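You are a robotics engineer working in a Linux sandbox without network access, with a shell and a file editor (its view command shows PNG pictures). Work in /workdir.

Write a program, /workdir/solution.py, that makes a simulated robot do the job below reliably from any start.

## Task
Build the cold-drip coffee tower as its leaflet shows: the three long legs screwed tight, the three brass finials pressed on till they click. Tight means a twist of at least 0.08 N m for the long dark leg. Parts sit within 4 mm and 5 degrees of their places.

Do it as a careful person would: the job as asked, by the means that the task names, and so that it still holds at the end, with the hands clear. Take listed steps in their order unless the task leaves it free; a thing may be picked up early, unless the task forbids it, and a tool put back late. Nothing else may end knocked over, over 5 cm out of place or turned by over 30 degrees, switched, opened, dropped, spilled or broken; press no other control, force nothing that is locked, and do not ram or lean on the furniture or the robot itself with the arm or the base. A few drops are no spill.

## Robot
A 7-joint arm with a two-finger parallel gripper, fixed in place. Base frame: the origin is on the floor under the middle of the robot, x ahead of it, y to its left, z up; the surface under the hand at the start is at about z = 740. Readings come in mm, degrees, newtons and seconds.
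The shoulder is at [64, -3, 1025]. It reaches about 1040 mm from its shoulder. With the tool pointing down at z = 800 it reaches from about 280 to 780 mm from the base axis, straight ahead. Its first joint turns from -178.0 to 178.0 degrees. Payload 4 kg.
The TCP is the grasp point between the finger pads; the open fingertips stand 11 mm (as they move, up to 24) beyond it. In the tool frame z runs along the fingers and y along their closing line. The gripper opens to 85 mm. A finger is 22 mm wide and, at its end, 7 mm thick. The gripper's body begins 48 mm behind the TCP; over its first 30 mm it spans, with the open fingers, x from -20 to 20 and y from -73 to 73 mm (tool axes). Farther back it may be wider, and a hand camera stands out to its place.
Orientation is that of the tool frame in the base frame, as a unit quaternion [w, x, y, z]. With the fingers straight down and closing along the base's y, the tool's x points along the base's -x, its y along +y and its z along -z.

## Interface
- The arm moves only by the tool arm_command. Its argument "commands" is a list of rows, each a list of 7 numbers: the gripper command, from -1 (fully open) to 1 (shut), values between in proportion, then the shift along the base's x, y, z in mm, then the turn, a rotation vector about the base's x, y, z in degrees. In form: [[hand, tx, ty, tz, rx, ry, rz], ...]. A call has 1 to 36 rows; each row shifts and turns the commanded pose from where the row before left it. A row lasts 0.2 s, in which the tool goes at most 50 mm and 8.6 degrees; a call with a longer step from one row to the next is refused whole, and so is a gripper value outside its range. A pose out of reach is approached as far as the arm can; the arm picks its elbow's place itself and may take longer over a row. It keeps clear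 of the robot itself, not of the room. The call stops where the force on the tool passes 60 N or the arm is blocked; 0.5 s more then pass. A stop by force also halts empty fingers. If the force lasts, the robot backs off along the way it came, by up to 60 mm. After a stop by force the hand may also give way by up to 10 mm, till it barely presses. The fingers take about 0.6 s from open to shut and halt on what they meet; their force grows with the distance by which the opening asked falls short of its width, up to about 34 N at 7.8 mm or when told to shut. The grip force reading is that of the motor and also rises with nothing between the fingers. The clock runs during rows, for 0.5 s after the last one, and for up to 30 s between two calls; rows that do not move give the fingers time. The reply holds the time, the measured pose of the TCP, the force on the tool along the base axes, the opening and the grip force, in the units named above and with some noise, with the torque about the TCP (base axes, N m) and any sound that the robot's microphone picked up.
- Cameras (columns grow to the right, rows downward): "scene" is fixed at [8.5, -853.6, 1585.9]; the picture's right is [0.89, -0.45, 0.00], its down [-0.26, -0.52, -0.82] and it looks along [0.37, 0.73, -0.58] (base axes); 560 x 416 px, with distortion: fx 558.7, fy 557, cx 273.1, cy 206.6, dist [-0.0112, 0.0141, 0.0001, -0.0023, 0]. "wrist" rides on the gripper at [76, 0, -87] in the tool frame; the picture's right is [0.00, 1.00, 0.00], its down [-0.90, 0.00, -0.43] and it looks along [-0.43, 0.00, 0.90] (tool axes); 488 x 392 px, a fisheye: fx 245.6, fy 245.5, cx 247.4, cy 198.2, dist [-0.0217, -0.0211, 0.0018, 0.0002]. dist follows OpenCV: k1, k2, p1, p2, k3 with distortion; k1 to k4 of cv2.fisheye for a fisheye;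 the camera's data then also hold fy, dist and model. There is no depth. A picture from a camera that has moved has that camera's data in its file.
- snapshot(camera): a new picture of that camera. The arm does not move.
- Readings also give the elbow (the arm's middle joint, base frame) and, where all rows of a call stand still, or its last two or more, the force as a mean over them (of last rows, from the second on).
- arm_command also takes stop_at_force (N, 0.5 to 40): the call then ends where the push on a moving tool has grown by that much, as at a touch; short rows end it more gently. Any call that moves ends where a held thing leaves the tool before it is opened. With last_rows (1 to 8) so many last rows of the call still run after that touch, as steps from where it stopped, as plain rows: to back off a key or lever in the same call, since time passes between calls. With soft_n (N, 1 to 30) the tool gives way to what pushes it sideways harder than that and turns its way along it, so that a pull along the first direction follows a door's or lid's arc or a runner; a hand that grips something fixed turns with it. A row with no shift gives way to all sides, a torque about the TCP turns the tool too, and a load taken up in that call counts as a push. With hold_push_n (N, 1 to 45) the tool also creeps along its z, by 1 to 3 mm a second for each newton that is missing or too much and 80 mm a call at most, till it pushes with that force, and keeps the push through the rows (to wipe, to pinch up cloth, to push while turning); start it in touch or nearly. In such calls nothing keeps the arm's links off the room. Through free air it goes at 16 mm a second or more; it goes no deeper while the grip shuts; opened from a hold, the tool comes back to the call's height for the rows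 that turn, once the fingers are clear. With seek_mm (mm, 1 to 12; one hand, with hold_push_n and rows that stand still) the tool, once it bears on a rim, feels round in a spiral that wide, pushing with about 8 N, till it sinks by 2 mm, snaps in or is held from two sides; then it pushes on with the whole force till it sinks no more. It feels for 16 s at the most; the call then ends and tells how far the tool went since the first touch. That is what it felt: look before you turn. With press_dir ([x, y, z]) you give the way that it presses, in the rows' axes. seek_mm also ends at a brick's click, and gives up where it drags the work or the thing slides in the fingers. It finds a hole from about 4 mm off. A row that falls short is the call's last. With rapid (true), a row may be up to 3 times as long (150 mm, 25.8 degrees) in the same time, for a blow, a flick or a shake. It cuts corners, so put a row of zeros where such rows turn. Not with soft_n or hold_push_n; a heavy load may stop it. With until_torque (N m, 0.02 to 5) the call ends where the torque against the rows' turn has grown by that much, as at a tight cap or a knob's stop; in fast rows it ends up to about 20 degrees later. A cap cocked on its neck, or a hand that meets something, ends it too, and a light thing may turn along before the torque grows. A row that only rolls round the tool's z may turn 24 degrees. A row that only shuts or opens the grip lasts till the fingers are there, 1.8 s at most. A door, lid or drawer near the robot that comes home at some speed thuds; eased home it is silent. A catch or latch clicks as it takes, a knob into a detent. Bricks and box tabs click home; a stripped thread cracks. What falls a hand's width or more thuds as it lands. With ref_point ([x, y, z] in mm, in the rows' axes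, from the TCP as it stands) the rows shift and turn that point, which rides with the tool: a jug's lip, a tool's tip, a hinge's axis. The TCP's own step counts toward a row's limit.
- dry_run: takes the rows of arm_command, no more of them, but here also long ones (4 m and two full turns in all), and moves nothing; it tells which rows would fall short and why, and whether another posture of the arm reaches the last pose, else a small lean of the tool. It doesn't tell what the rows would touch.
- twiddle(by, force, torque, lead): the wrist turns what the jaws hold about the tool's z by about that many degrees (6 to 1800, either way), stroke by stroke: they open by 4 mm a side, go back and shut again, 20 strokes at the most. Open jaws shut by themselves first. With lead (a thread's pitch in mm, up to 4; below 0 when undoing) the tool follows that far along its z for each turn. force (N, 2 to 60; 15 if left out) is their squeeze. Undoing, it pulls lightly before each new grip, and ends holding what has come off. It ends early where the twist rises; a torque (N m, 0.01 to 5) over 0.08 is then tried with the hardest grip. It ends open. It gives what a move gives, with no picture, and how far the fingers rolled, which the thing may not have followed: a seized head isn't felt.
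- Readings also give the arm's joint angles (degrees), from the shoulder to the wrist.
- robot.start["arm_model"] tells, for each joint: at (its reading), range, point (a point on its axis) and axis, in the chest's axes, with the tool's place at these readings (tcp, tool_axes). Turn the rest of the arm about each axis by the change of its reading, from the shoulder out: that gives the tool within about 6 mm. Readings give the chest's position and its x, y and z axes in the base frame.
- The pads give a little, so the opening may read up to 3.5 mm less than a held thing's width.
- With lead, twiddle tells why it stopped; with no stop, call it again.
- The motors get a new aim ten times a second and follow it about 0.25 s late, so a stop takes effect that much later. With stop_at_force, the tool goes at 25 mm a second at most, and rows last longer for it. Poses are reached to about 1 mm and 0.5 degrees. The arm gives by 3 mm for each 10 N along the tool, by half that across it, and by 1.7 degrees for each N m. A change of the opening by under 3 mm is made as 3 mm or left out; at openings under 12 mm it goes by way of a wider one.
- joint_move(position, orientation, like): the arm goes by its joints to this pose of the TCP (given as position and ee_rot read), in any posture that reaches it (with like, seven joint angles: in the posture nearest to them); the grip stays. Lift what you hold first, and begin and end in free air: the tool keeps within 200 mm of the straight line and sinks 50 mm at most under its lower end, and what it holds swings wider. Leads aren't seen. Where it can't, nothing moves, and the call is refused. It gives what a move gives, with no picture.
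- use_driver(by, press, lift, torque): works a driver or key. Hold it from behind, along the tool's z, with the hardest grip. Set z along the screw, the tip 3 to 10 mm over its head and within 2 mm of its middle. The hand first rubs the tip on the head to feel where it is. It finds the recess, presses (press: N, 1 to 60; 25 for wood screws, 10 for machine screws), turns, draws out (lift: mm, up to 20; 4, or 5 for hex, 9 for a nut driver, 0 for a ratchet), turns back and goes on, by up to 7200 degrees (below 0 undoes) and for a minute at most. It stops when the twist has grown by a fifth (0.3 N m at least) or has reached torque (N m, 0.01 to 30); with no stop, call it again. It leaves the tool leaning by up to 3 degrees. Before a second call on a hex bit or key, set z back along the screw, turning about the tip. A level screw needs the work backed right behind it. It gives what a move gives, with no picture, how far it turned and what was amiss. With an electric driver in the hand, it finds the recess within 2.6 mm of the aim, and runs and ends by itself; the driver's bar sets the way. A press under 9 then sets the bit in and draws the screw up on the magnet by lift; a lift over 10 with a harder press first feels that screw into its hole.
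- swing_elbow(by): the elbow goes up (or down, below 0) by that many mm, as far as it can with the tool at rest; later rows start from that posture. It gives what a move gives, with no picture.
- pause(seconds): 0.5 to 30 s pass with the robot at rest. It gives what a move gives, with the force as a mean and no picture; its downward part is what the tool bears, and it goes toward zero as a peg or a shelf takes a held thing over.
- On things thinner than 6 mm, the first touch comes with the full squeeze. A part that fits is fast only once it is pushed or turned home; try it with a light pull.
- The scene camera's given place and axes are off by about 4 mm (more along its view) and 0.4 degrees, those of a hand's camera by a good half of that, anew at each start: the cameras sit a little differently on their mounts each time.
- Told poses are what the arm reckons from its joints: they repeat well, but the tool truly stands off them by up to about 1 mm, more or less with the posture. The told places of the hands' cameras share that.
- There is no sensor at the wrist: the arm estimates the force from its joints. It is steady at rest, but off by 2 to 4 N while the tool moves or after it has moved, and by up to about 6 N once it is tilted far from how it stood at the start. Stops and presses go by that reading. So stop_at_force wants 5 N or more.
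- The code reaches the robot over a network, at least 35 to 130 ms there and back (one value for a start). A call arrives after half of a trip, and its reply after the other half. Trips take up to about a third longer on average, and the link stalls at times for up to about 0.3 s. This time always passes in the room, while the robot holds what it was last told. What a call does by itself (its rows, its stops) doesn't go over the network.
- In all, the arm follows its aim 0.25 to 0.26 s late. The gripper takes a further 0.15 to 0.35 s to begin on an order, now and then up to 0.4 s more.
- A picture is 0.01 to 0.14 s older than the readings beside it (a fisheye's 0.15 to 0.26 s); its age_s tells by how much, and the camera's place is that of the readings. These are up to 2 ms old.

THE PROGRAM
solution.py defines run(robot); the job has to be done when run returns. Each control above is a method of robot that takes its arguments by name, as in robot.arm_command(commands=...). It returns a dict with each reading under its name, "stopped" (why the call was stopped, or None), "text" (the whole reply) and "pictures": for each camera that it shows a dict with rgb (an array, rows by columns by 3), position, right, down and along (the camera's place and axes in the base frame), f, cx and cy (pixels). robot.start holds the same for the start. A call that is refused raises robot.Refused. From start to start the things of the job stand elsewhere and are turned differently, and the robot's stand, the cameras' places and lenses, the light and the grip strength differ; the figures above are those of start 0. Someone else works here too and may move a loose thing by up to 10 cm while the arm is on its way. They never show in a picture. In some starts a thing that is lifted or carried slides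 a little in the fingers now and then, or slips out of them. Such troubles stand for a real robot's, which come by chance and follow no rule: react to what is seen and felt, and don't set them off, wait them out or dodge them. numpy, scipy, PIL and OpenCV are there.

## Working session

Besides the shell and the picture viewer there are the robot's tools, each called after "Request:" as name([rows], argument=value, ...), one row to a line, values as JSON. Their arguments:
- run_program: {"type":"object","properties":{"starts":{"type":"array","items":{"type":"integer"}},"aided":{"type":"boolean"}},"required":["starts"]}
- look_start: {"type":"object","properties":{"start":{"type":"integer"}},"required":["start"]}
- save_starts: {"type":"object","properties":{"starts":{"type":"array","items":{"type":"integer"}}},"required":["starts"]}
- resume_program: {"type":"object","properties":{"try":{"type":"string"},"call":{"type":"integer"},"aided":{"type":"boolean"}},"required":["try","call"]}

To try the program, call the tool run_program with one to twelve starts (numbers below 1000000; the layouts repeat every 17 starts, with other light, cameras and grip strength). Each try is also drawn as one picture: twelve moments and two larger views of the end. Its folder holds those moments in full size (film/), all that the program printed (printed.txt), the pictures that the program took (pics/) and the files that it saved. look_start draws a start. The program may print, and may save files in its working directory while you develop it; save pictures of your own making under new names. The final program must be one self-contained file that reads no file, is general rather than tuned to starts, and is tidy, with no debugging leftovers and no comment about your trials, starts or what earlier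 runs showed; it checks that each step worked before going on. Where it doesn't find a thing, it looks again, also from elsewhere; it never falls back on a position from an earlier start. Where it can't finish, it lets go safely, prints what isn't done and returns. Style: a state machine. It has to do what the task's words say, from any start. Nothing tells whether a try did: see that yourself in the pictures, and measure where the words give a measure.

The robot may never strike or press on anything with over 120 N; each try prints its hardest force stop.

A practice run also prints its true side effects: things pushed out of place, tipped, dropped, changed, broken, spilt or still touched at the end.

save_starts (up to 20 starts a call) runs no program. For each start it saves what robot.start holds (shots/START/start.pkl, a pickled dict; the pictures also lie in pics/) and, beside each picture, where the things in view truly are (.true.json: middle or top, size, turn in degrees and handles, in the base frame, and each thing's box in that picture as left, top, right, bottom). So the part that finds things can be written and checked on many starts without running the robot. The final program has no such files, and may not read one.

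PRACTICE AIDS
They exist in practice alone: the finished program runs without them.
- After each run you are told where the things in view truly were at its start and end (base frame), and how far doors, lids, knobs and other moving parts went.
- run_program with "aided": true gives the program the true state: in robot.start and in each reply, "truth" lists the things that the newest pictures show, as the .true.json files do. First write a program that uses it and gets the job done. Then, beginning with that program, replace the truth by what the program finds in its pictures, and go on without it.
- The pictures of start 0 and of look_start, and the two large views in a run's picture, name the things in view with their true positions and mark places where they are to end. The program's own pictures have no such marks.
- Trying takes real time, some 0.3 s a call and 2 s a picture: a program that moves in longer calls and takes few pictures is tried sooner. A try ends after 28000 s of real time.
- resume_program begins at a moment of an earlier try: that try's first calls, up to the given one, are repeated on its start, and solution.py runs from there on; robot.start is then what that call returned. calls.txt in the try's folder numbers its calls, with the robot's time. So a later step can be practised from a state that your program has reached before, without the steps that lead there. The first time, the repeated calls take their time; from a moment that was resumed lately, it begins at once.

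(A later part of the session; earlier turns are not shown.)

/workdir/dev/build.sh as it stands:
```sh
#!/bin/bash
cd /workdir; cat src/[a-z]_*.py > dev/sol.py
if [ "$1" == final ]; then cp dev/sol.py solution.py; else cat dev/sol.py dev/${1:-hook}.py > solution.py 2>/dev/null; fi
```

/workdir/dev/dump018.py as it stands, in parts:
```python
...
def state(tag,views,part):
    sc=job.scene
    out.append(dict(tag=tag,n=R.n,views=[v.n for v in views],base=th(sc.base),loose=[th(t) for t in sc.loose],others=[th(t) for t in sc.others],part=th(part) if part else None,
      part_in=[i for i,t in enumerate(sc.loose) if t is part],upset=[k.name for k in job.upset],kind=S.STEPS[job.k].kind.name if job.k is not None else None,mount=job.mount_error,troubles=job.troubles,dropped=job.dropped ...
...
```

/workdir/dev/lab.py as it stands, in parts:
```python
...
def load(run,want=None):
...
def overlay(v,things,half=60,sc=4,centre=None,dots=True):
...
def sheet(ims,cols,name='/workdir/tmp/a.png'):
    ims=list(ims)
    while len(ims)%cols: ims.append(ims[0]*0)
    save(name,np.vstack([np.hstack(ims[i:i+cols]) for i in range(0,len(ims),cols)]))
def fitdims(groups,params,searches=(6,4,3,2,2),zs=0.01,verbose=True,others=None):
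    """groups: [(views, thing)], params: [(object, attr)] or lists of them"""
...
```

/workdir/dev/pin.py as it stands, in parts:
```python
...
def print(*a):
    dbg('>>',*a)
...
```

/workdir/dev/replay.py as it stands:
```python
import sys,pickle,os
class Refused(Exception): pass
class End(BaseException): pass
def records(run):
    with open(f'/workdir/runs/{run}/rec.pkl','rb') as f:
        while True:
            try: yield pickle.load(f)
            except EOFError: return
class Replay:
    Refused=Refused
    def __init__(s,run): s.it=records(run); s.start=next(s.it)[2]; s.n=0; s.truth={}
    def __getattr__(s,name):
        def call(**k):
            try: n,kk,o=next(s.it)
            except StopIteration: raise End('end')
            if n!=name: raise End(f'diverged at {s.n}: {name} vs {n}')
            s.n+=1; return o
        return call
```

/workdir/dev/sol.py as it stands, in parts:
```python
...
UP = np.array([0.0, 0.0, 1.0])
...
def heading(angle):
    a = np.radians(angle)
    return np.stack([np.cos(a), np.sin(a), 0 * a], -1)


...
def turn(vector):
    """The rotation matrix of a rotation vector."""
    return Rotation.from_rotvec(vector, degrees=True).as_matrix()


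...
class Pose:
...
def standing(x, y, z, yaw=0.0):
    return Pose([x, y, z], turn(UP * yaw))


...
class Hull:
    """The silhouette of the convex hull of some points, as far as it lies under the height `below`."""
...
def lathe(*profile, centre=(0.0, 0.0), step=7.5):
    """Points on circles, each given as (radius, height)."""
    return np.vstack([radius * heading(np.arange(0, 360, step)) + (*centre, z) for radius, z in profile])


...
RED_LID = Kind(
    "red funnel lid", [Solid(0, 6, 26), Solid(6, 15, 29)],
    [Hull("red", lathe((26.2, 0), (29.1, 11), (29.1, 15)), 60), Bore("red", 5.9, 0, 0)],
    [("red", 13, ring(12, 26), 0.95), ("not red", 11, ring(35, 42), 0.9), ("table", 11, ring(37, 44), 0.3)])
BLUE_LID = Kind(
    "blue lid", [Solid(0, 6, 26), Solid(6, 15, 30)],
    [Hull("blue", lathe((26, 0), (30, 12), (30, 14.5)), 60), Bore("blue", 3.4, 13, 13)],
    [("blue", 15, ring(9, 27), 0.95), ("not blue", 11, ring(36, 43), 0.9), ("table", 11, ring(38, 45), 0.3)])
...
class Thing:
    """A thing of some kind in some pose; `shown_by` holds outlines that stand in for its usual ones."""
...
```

View /workdir/tmp/b.png

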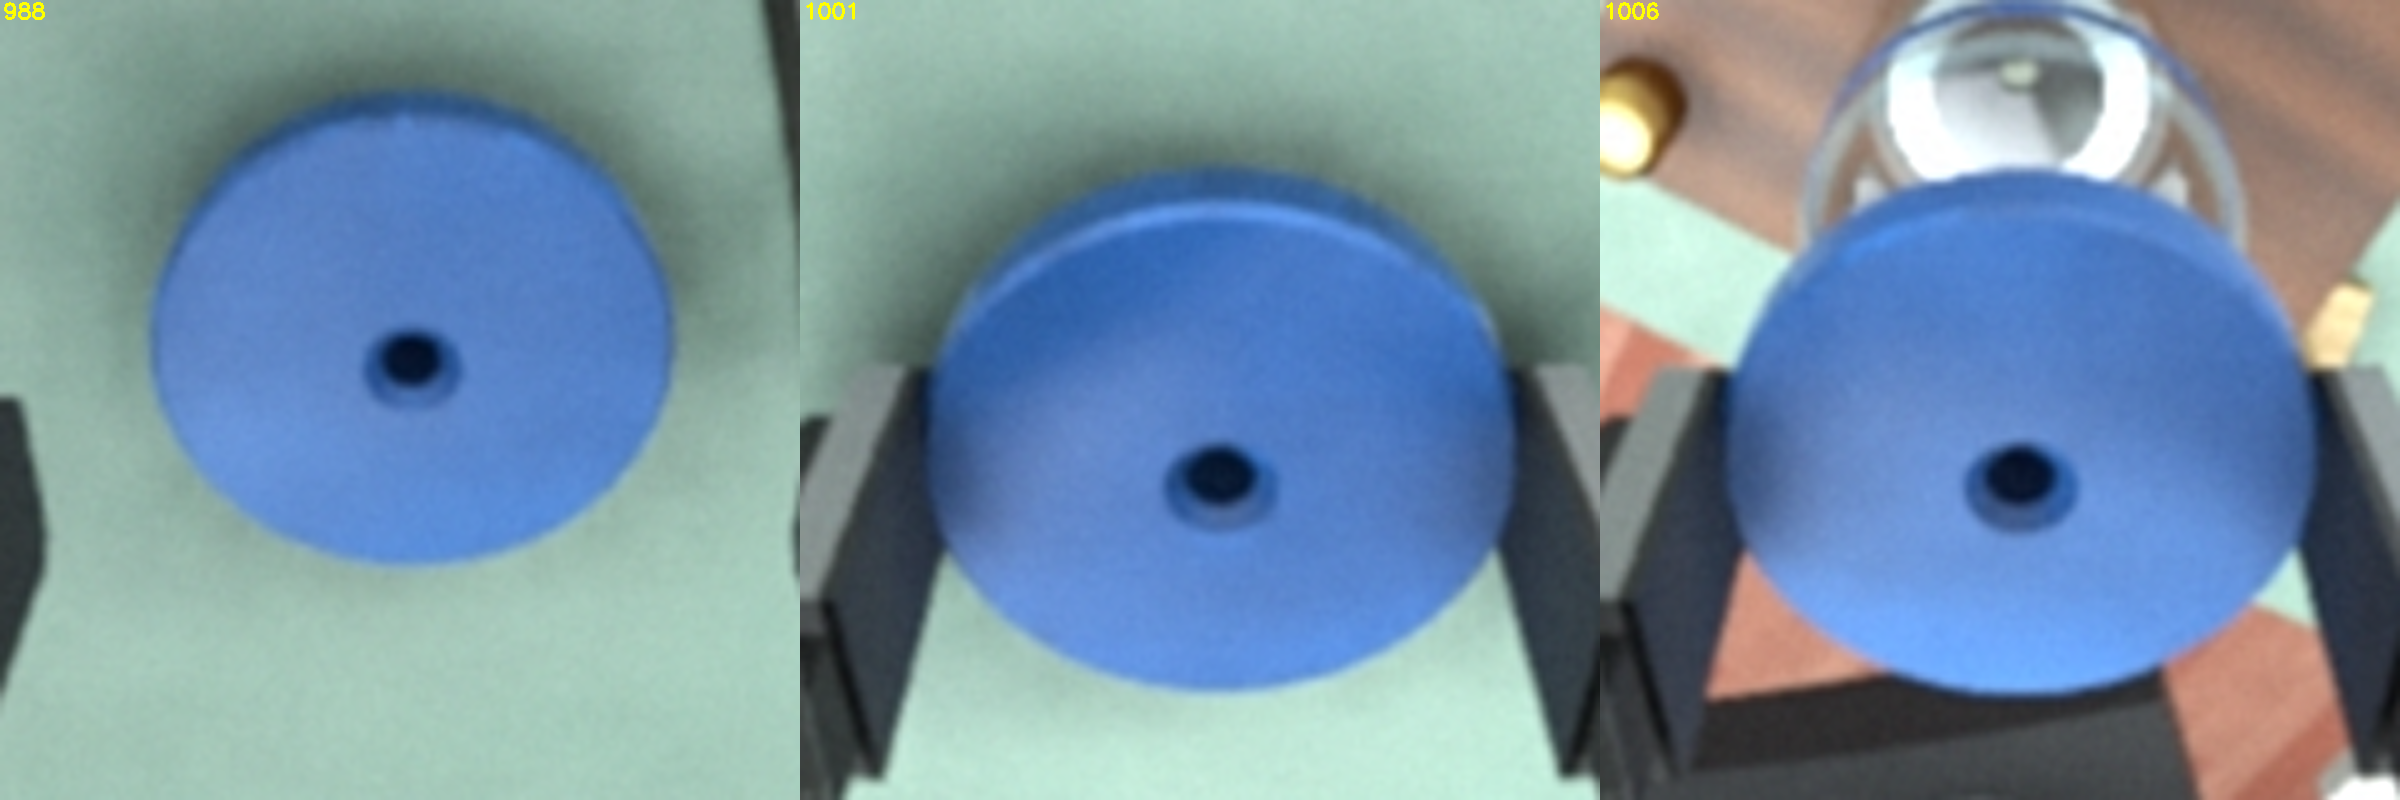

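```bash
cd /workdir/dev; ./build.sh final; cat > t80.py <<'E'
from lab import *
import pickle
from t60 import from_pic
S={}
def grab(run,part,states=('prepare',)):
    return list(load(run,lambda n,step,state,p: p==part and state in states).values())
S['blue_inv0']=grab('029_start0','blue lid')[:6]
S['blue_inv4']=grab('025_start4','blue lid',('prepare','grasp','carry'))[:6]
S['red_inv4']=grab('025_start4','red funnel lid',('prepare','grasp','carry'))
for k,L in S.items(): print(k,[(v.n,v.state) for v in L])
pickle.dump(S,open('/workdir/tmp/lids.pkl','wb'))
ims=[]
def inv(kind,m): return Thing(kind,Pose(np.add(m,(0,0,7.5)),turn([0,180,0])))
for v in S['blue_inv0'][:3]: ims.append(overlay(v,[inv(BLUE_LID,(485.3,75.8,770.5))],55,4))
for v in S['blue_inv4'][-5:][:3]: ims.append(overlay(v,[inv(BLUE_LID,(357.7,81,747.5))],55,4))
R=[v for v in S['red_inv4']]
for v in R[1:7]: ims.append(overlay(v,[inv(RED_LID,(504.4,45.8,761.5))],55,4))
sheet(ims,4)
E
python t80.py
```

```text
blue_inv0 [(1289, 'prepare'), (1329, 'prepare'), (1332, 'prepare'), (1335, 'prepare'), (1390, 'prepare'), (1393, 'prepare')]
blue_inv4 [(1210, 'prepare'), (1214, 'grasp'), (1220, 'grasp'), (1240, 'prepare'), (1243, 'prepare'), (1247, 'prepare')]
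red_inv4 [(420, 'prepare'), (424, 'grasp'), (439, 'grasp'), (459, 'prepare'), (462, 'prepare'), (465, 'prepare'), (469, 'grasp'), (480, 'grasp'), (484, 'carry'), (496, 'prepare'), (499, 'prepare'), (502, 'prepare'), (558, 'prepare'), (561, 'prepare'), (564, 'prepare'), (568, 'grasp'), (585, 'grasp'), (589, 'carry')]
```

View /workdir/tmp/a.png

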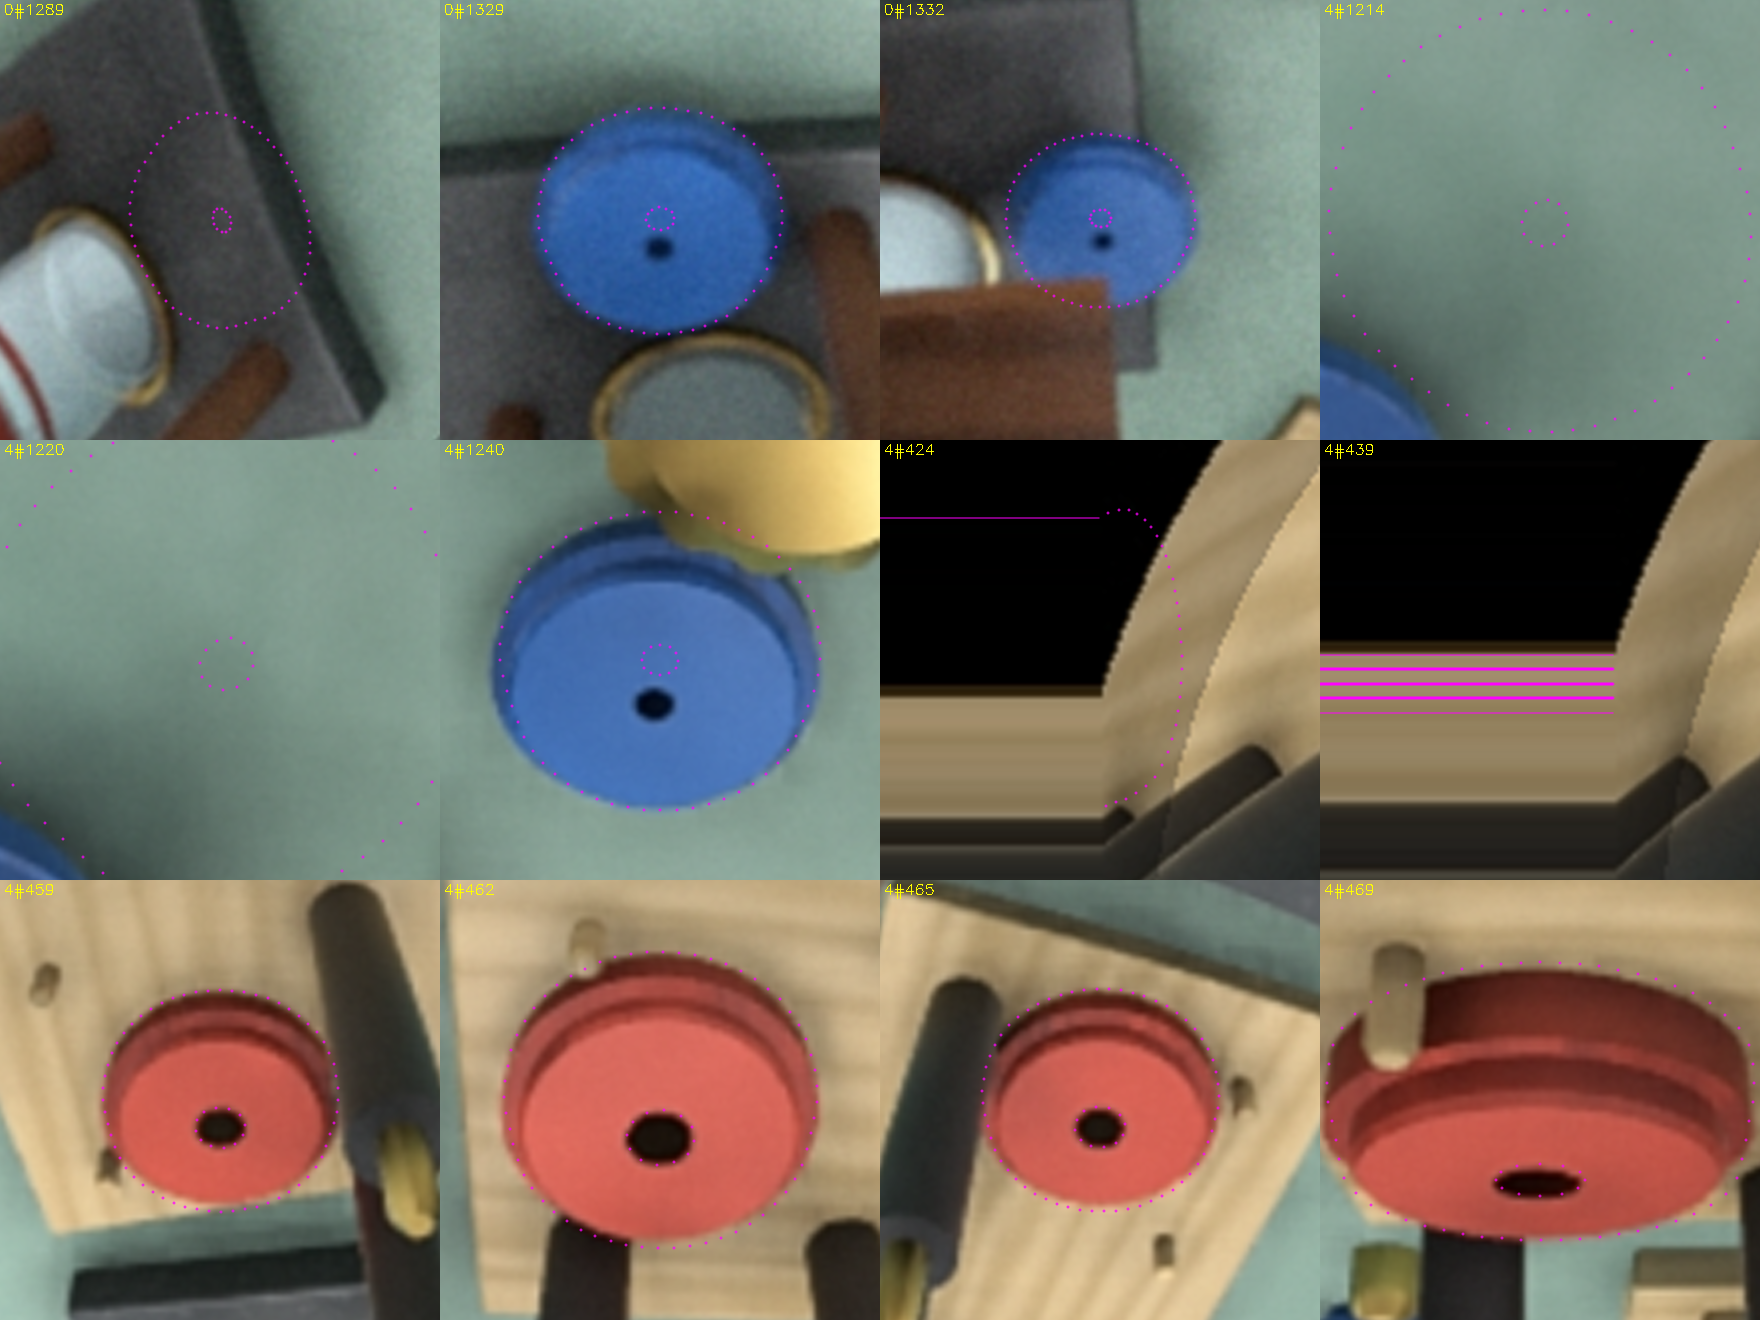

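```bash
cd /workdir/dev; nproc; cat > t81.py <<'E'
from lab import *
import pickle
from scipy.optimize import least_squares
S=pickle.load(open('/workdir/tmp/lids.pkl','rb'))
def grab(run,part,states=('prepare',)):
    return list(load(run,lambda n,step,state,p: p==part and state in states).values())
if 'blue_up' not in S:
    S['blue_up']=[grab(r,'blue lid',('prepare','grasp')) for r in ('027_start13','027_start2','029_start14','029_start5')]
    S['red_up']=[grab(r,'red funnel lid',('prepare','grasp')) for r in ('027_start15','029_start5','024_start5')]
    S['blue_inv4']=grab('025_start4','blue lid',('prepare','grasp','carry'))
    S['blue_inv0']=grab('029_start0','blue lid')[:10]
    pickle.dump(S,open('/workdir/tmp/lids.pkl','wb'))
for k,L in S.items():
    for l in (L if isinstance(L[0],list) else [L]): print(k,[(v.n,v.state[:2],round(v.opening)) for v in l])
E
python t81.py
```

```text
2
blue_inv0 [(1289, 'pr', 85), (1329, 'pr', 85), (1332, 'pr', 85), (1335, 'pr', 85), (1390, 'pr', 85), (1393, 'pr', 85), (1396, 'pr', 85), (1451, 'pr', 85), (1454, 'pr', 85), (1457, 'pr', 85)]
blue_inv4 [(1210, 'pr', 85), (1214, 'gr', 78), (1220, 'gr', 60), (1240, 'pr', 85), (1243, 'pr', 85), (1247, 'pr', 85), (1251, 'gr', 78), (1259, 'gr', 59), (1264, 'ca', 59), (1274, 'pr', 85), (1277, 'pr', 85), (1280, 'pr', 85), (1284, 'gr', 78), (1298, 'gr', 58), (1303, 'ca', 58)]
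red_inv4 [(420, 'pr', 85), (424, 'gr', 75), (439, 'gr', 58), (459, 'pr', 85), (462, 'pr', 85), (465, 'pr', 85), (469, 'gr', 76), (480, 'gr', 58), (484, 'ca', 58), (496, 'pr', 85), (499, 'pr', 85), (502, 'pr', 85), (558, 'pr', 85), (561, 'pr', 85), (564, 'pr', 85), (568, 'gr', 75), (585, 'gr', 58), (589, 'ca', 58)]
blue_up [(1356, 'pr', 85), (1360, 'gr', 78), (1369, 'gr', 59), (1389, 'pr', 85), (1392, 'pr', 85), (1395, 'pr', 85), (1400, 'gr', 78), (1415, 'gr', 59)]
blue_up [(1400, 'pr', 85), (1404, 'gr', 78), (1418, 'gr', 58), (1438, 'pr', 85), (1441, 'pr', 85), (1444, 'pr', 85), (1448, 'gr', 78), (1454, 'gr', 59), (1510, 'pr', 85), (1513, 'pr', 85), (1516, 'pr', 85), (1520, 'gr', 78), (1538, 'gr', 59)]
blue_up [(1247, 'pr', 85), (1251, 'gr', 78), (1268, 'pr', 85), (1271, 'pr', 85), (1274, 'pr', 85), (1278, 'gr', 78), (1286, 'gr', 59)]
blue_up [(1570, 'pr', 85), (1574, 'gr', 78), (1583, 'gr', 58), (1602, 'pr', 85), (1605, 'pr', 85), (1609, 'pr', 85), (1614, 'gr', 78), (1630, 'gr', 58)]
red_up [(614, 'pr', 85), (618, 'gr', 75), (635, 'pr', 85), (638, 'pr', 85), (641, 'pr', 85), (646, 'gr', 75), (654, 'gr', 56)]
red_up [(513, 'pr', 85), (517, 'gr', 76), (531, 'gr', 57), (551, 'pr', 85), (554, 'pr', 85), (557, 'pr', 85), (561, 'gr', 76), (575, 'gr', 57)]
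red_up [(852, 'pr', 85), (856, 'gr', 75), (870, 'gr', 57), (890, 'pr', 85), (893, 'pr', 85), (896, 'pr', 85), (900, 'gr', 76), (913, 'gr', 58)]
```

```bash
cd /workdir/dev; cat > t82.py <<'E'
from lab import *
import pickle
S=pickle.load(open('/workdir/tmp/lids.pkl','rb'))
def pick(L,*ns): return [v for v in L if v.n in ns]
def inv(kind,m): return Thing(kind,Pose(np.add(m,(0,0,7.5)),turn([0,180,0])))
def up(kind,m): return Thing(kind,standing(m[0],m[1],m[2]-7.5))
class Prof:
    def __init__(s,colour,**k): s.colour=colour; s.__dict__.update(k)
    def edge(s,eye): return Hull(s.colour,lathe((s.r0,0),(s.r1,s.z1),(s.r2,s.z2),step=3),90).edge(eye)
class Side:
    def __init__(s,colour,r,z,side): s.colour,s.r,s.z,s.side=colour,r,z,side
    def edge(s,eye):
        out=heading(np.linspace(0,360,24,False)); P=s.r*out+s.z*UP
        if s.side*eye[2]<0: P=out=np.zeros((0,3))
        return P,np.cross(UP,out),-out
U=S['blue_up']
gb=[(pick(S['blue_inv0'],1329,1332,1335),inv(BLUE_LID,(485.3,75.8,770.5))),(pick(S['blue_inv4'],1240,1243,1247,1251),inv(BLUE_LID,(357.7,81,747.5))),
 (pick(U[0],1389,1392,1395,1400),up(BLUE_LID,(478.8,24.2,747.5))),(pick(U[1],1438,1441,1444,1448),up(BLUE_LID,(699.7,-56.2,747.5))),(pick(U[2],1268,1271,1274,1278),up(BLUE_LID,(386.9,-265.5,747.5))),(pick(U[3],1602,1605,1609,1614),up(BLUE_LID,(528.2,81.1,747.5)))]
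h=Prof('blue',r0=25.,r1=30.,z1=7.,r2=30.,z2=14.5); a=Side('blue',3.4,13.,1); b=Side('blue',3.4,0.,-1)
BLUE_LID.outlines=[h,a,b]
fitdims(gb,[(h,k) for k in 'r0 r1 z1 r2 z2'.split()]+[(a,'r'),(a,'z'),(b,'r'),(b,'z')],searches=(5,4,3,2,2))
U=S['red_up']
gr=[(pick(S['red_inv4'],459,462,465,469),inv(RED_LID,(504.4,45.8,761.5))),(pick(U[0],635,638,641,646),up(RED_LID,(561.3,-154.2,747.5))),(pick(U[1],551,554,557,561),up(RED_LID,(366,137.2,747.5))),(pick(U[2],890,893,896,900),up(RED_LID,(389.7,134.3,747.5)))]
h=Prof('red',r0=25.,r1=29.,z1=7.,r2=29.,z2=15); a=Side('red',5.9,0.,1); b=Side('red',5.9,0.,-1)
RED_LID.outlines=[h,a,b]
fitdims(gr,[(h,k) for k in 'r0 r1 z1 r2 z2'.split()]+[(a,'r'),(a,'z'),(b,'r'),(b,'z')],searches=(5,4,3,2,2))
ims=[overlay(v,[t],55,4) for vs,t in (gb[1],gb[2],gr[0],gr[1]) for v in vs]
sheet(ims,4)
E
python t82.py
```

```text
blue lid met 2359/2622 swell 0.05 Prof.r0=25.47±0.17 Prof.r1=29.47±0.11 Prof.z1=5.63±0.20 Prof.r2=29.66±0.09 Prof.z2=14.79±0.10 Side.r=3.45±0.10 Side.z=13.49±0.10 Side.r=3.26±0.12 Side.z=-0.74±0.12 per outline ['1828/1979', '363/382', '168/168']
red funnel lid met 1682/1824 swell 0.14 Prof.r0=24.32±0.24 Prof.r1=28.23±0.15 Prof.z1=5.19±0.23 Prof.r2=28.82±0.12 Prof.z2=15.19±0.11 Side.r=6.02±0.14 Side.z=0.37±0.11 Side.r=5.62±0.17 Side.z=-0.49±0.13 per outline ['1298/1396', '288/288', '96/96']
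```

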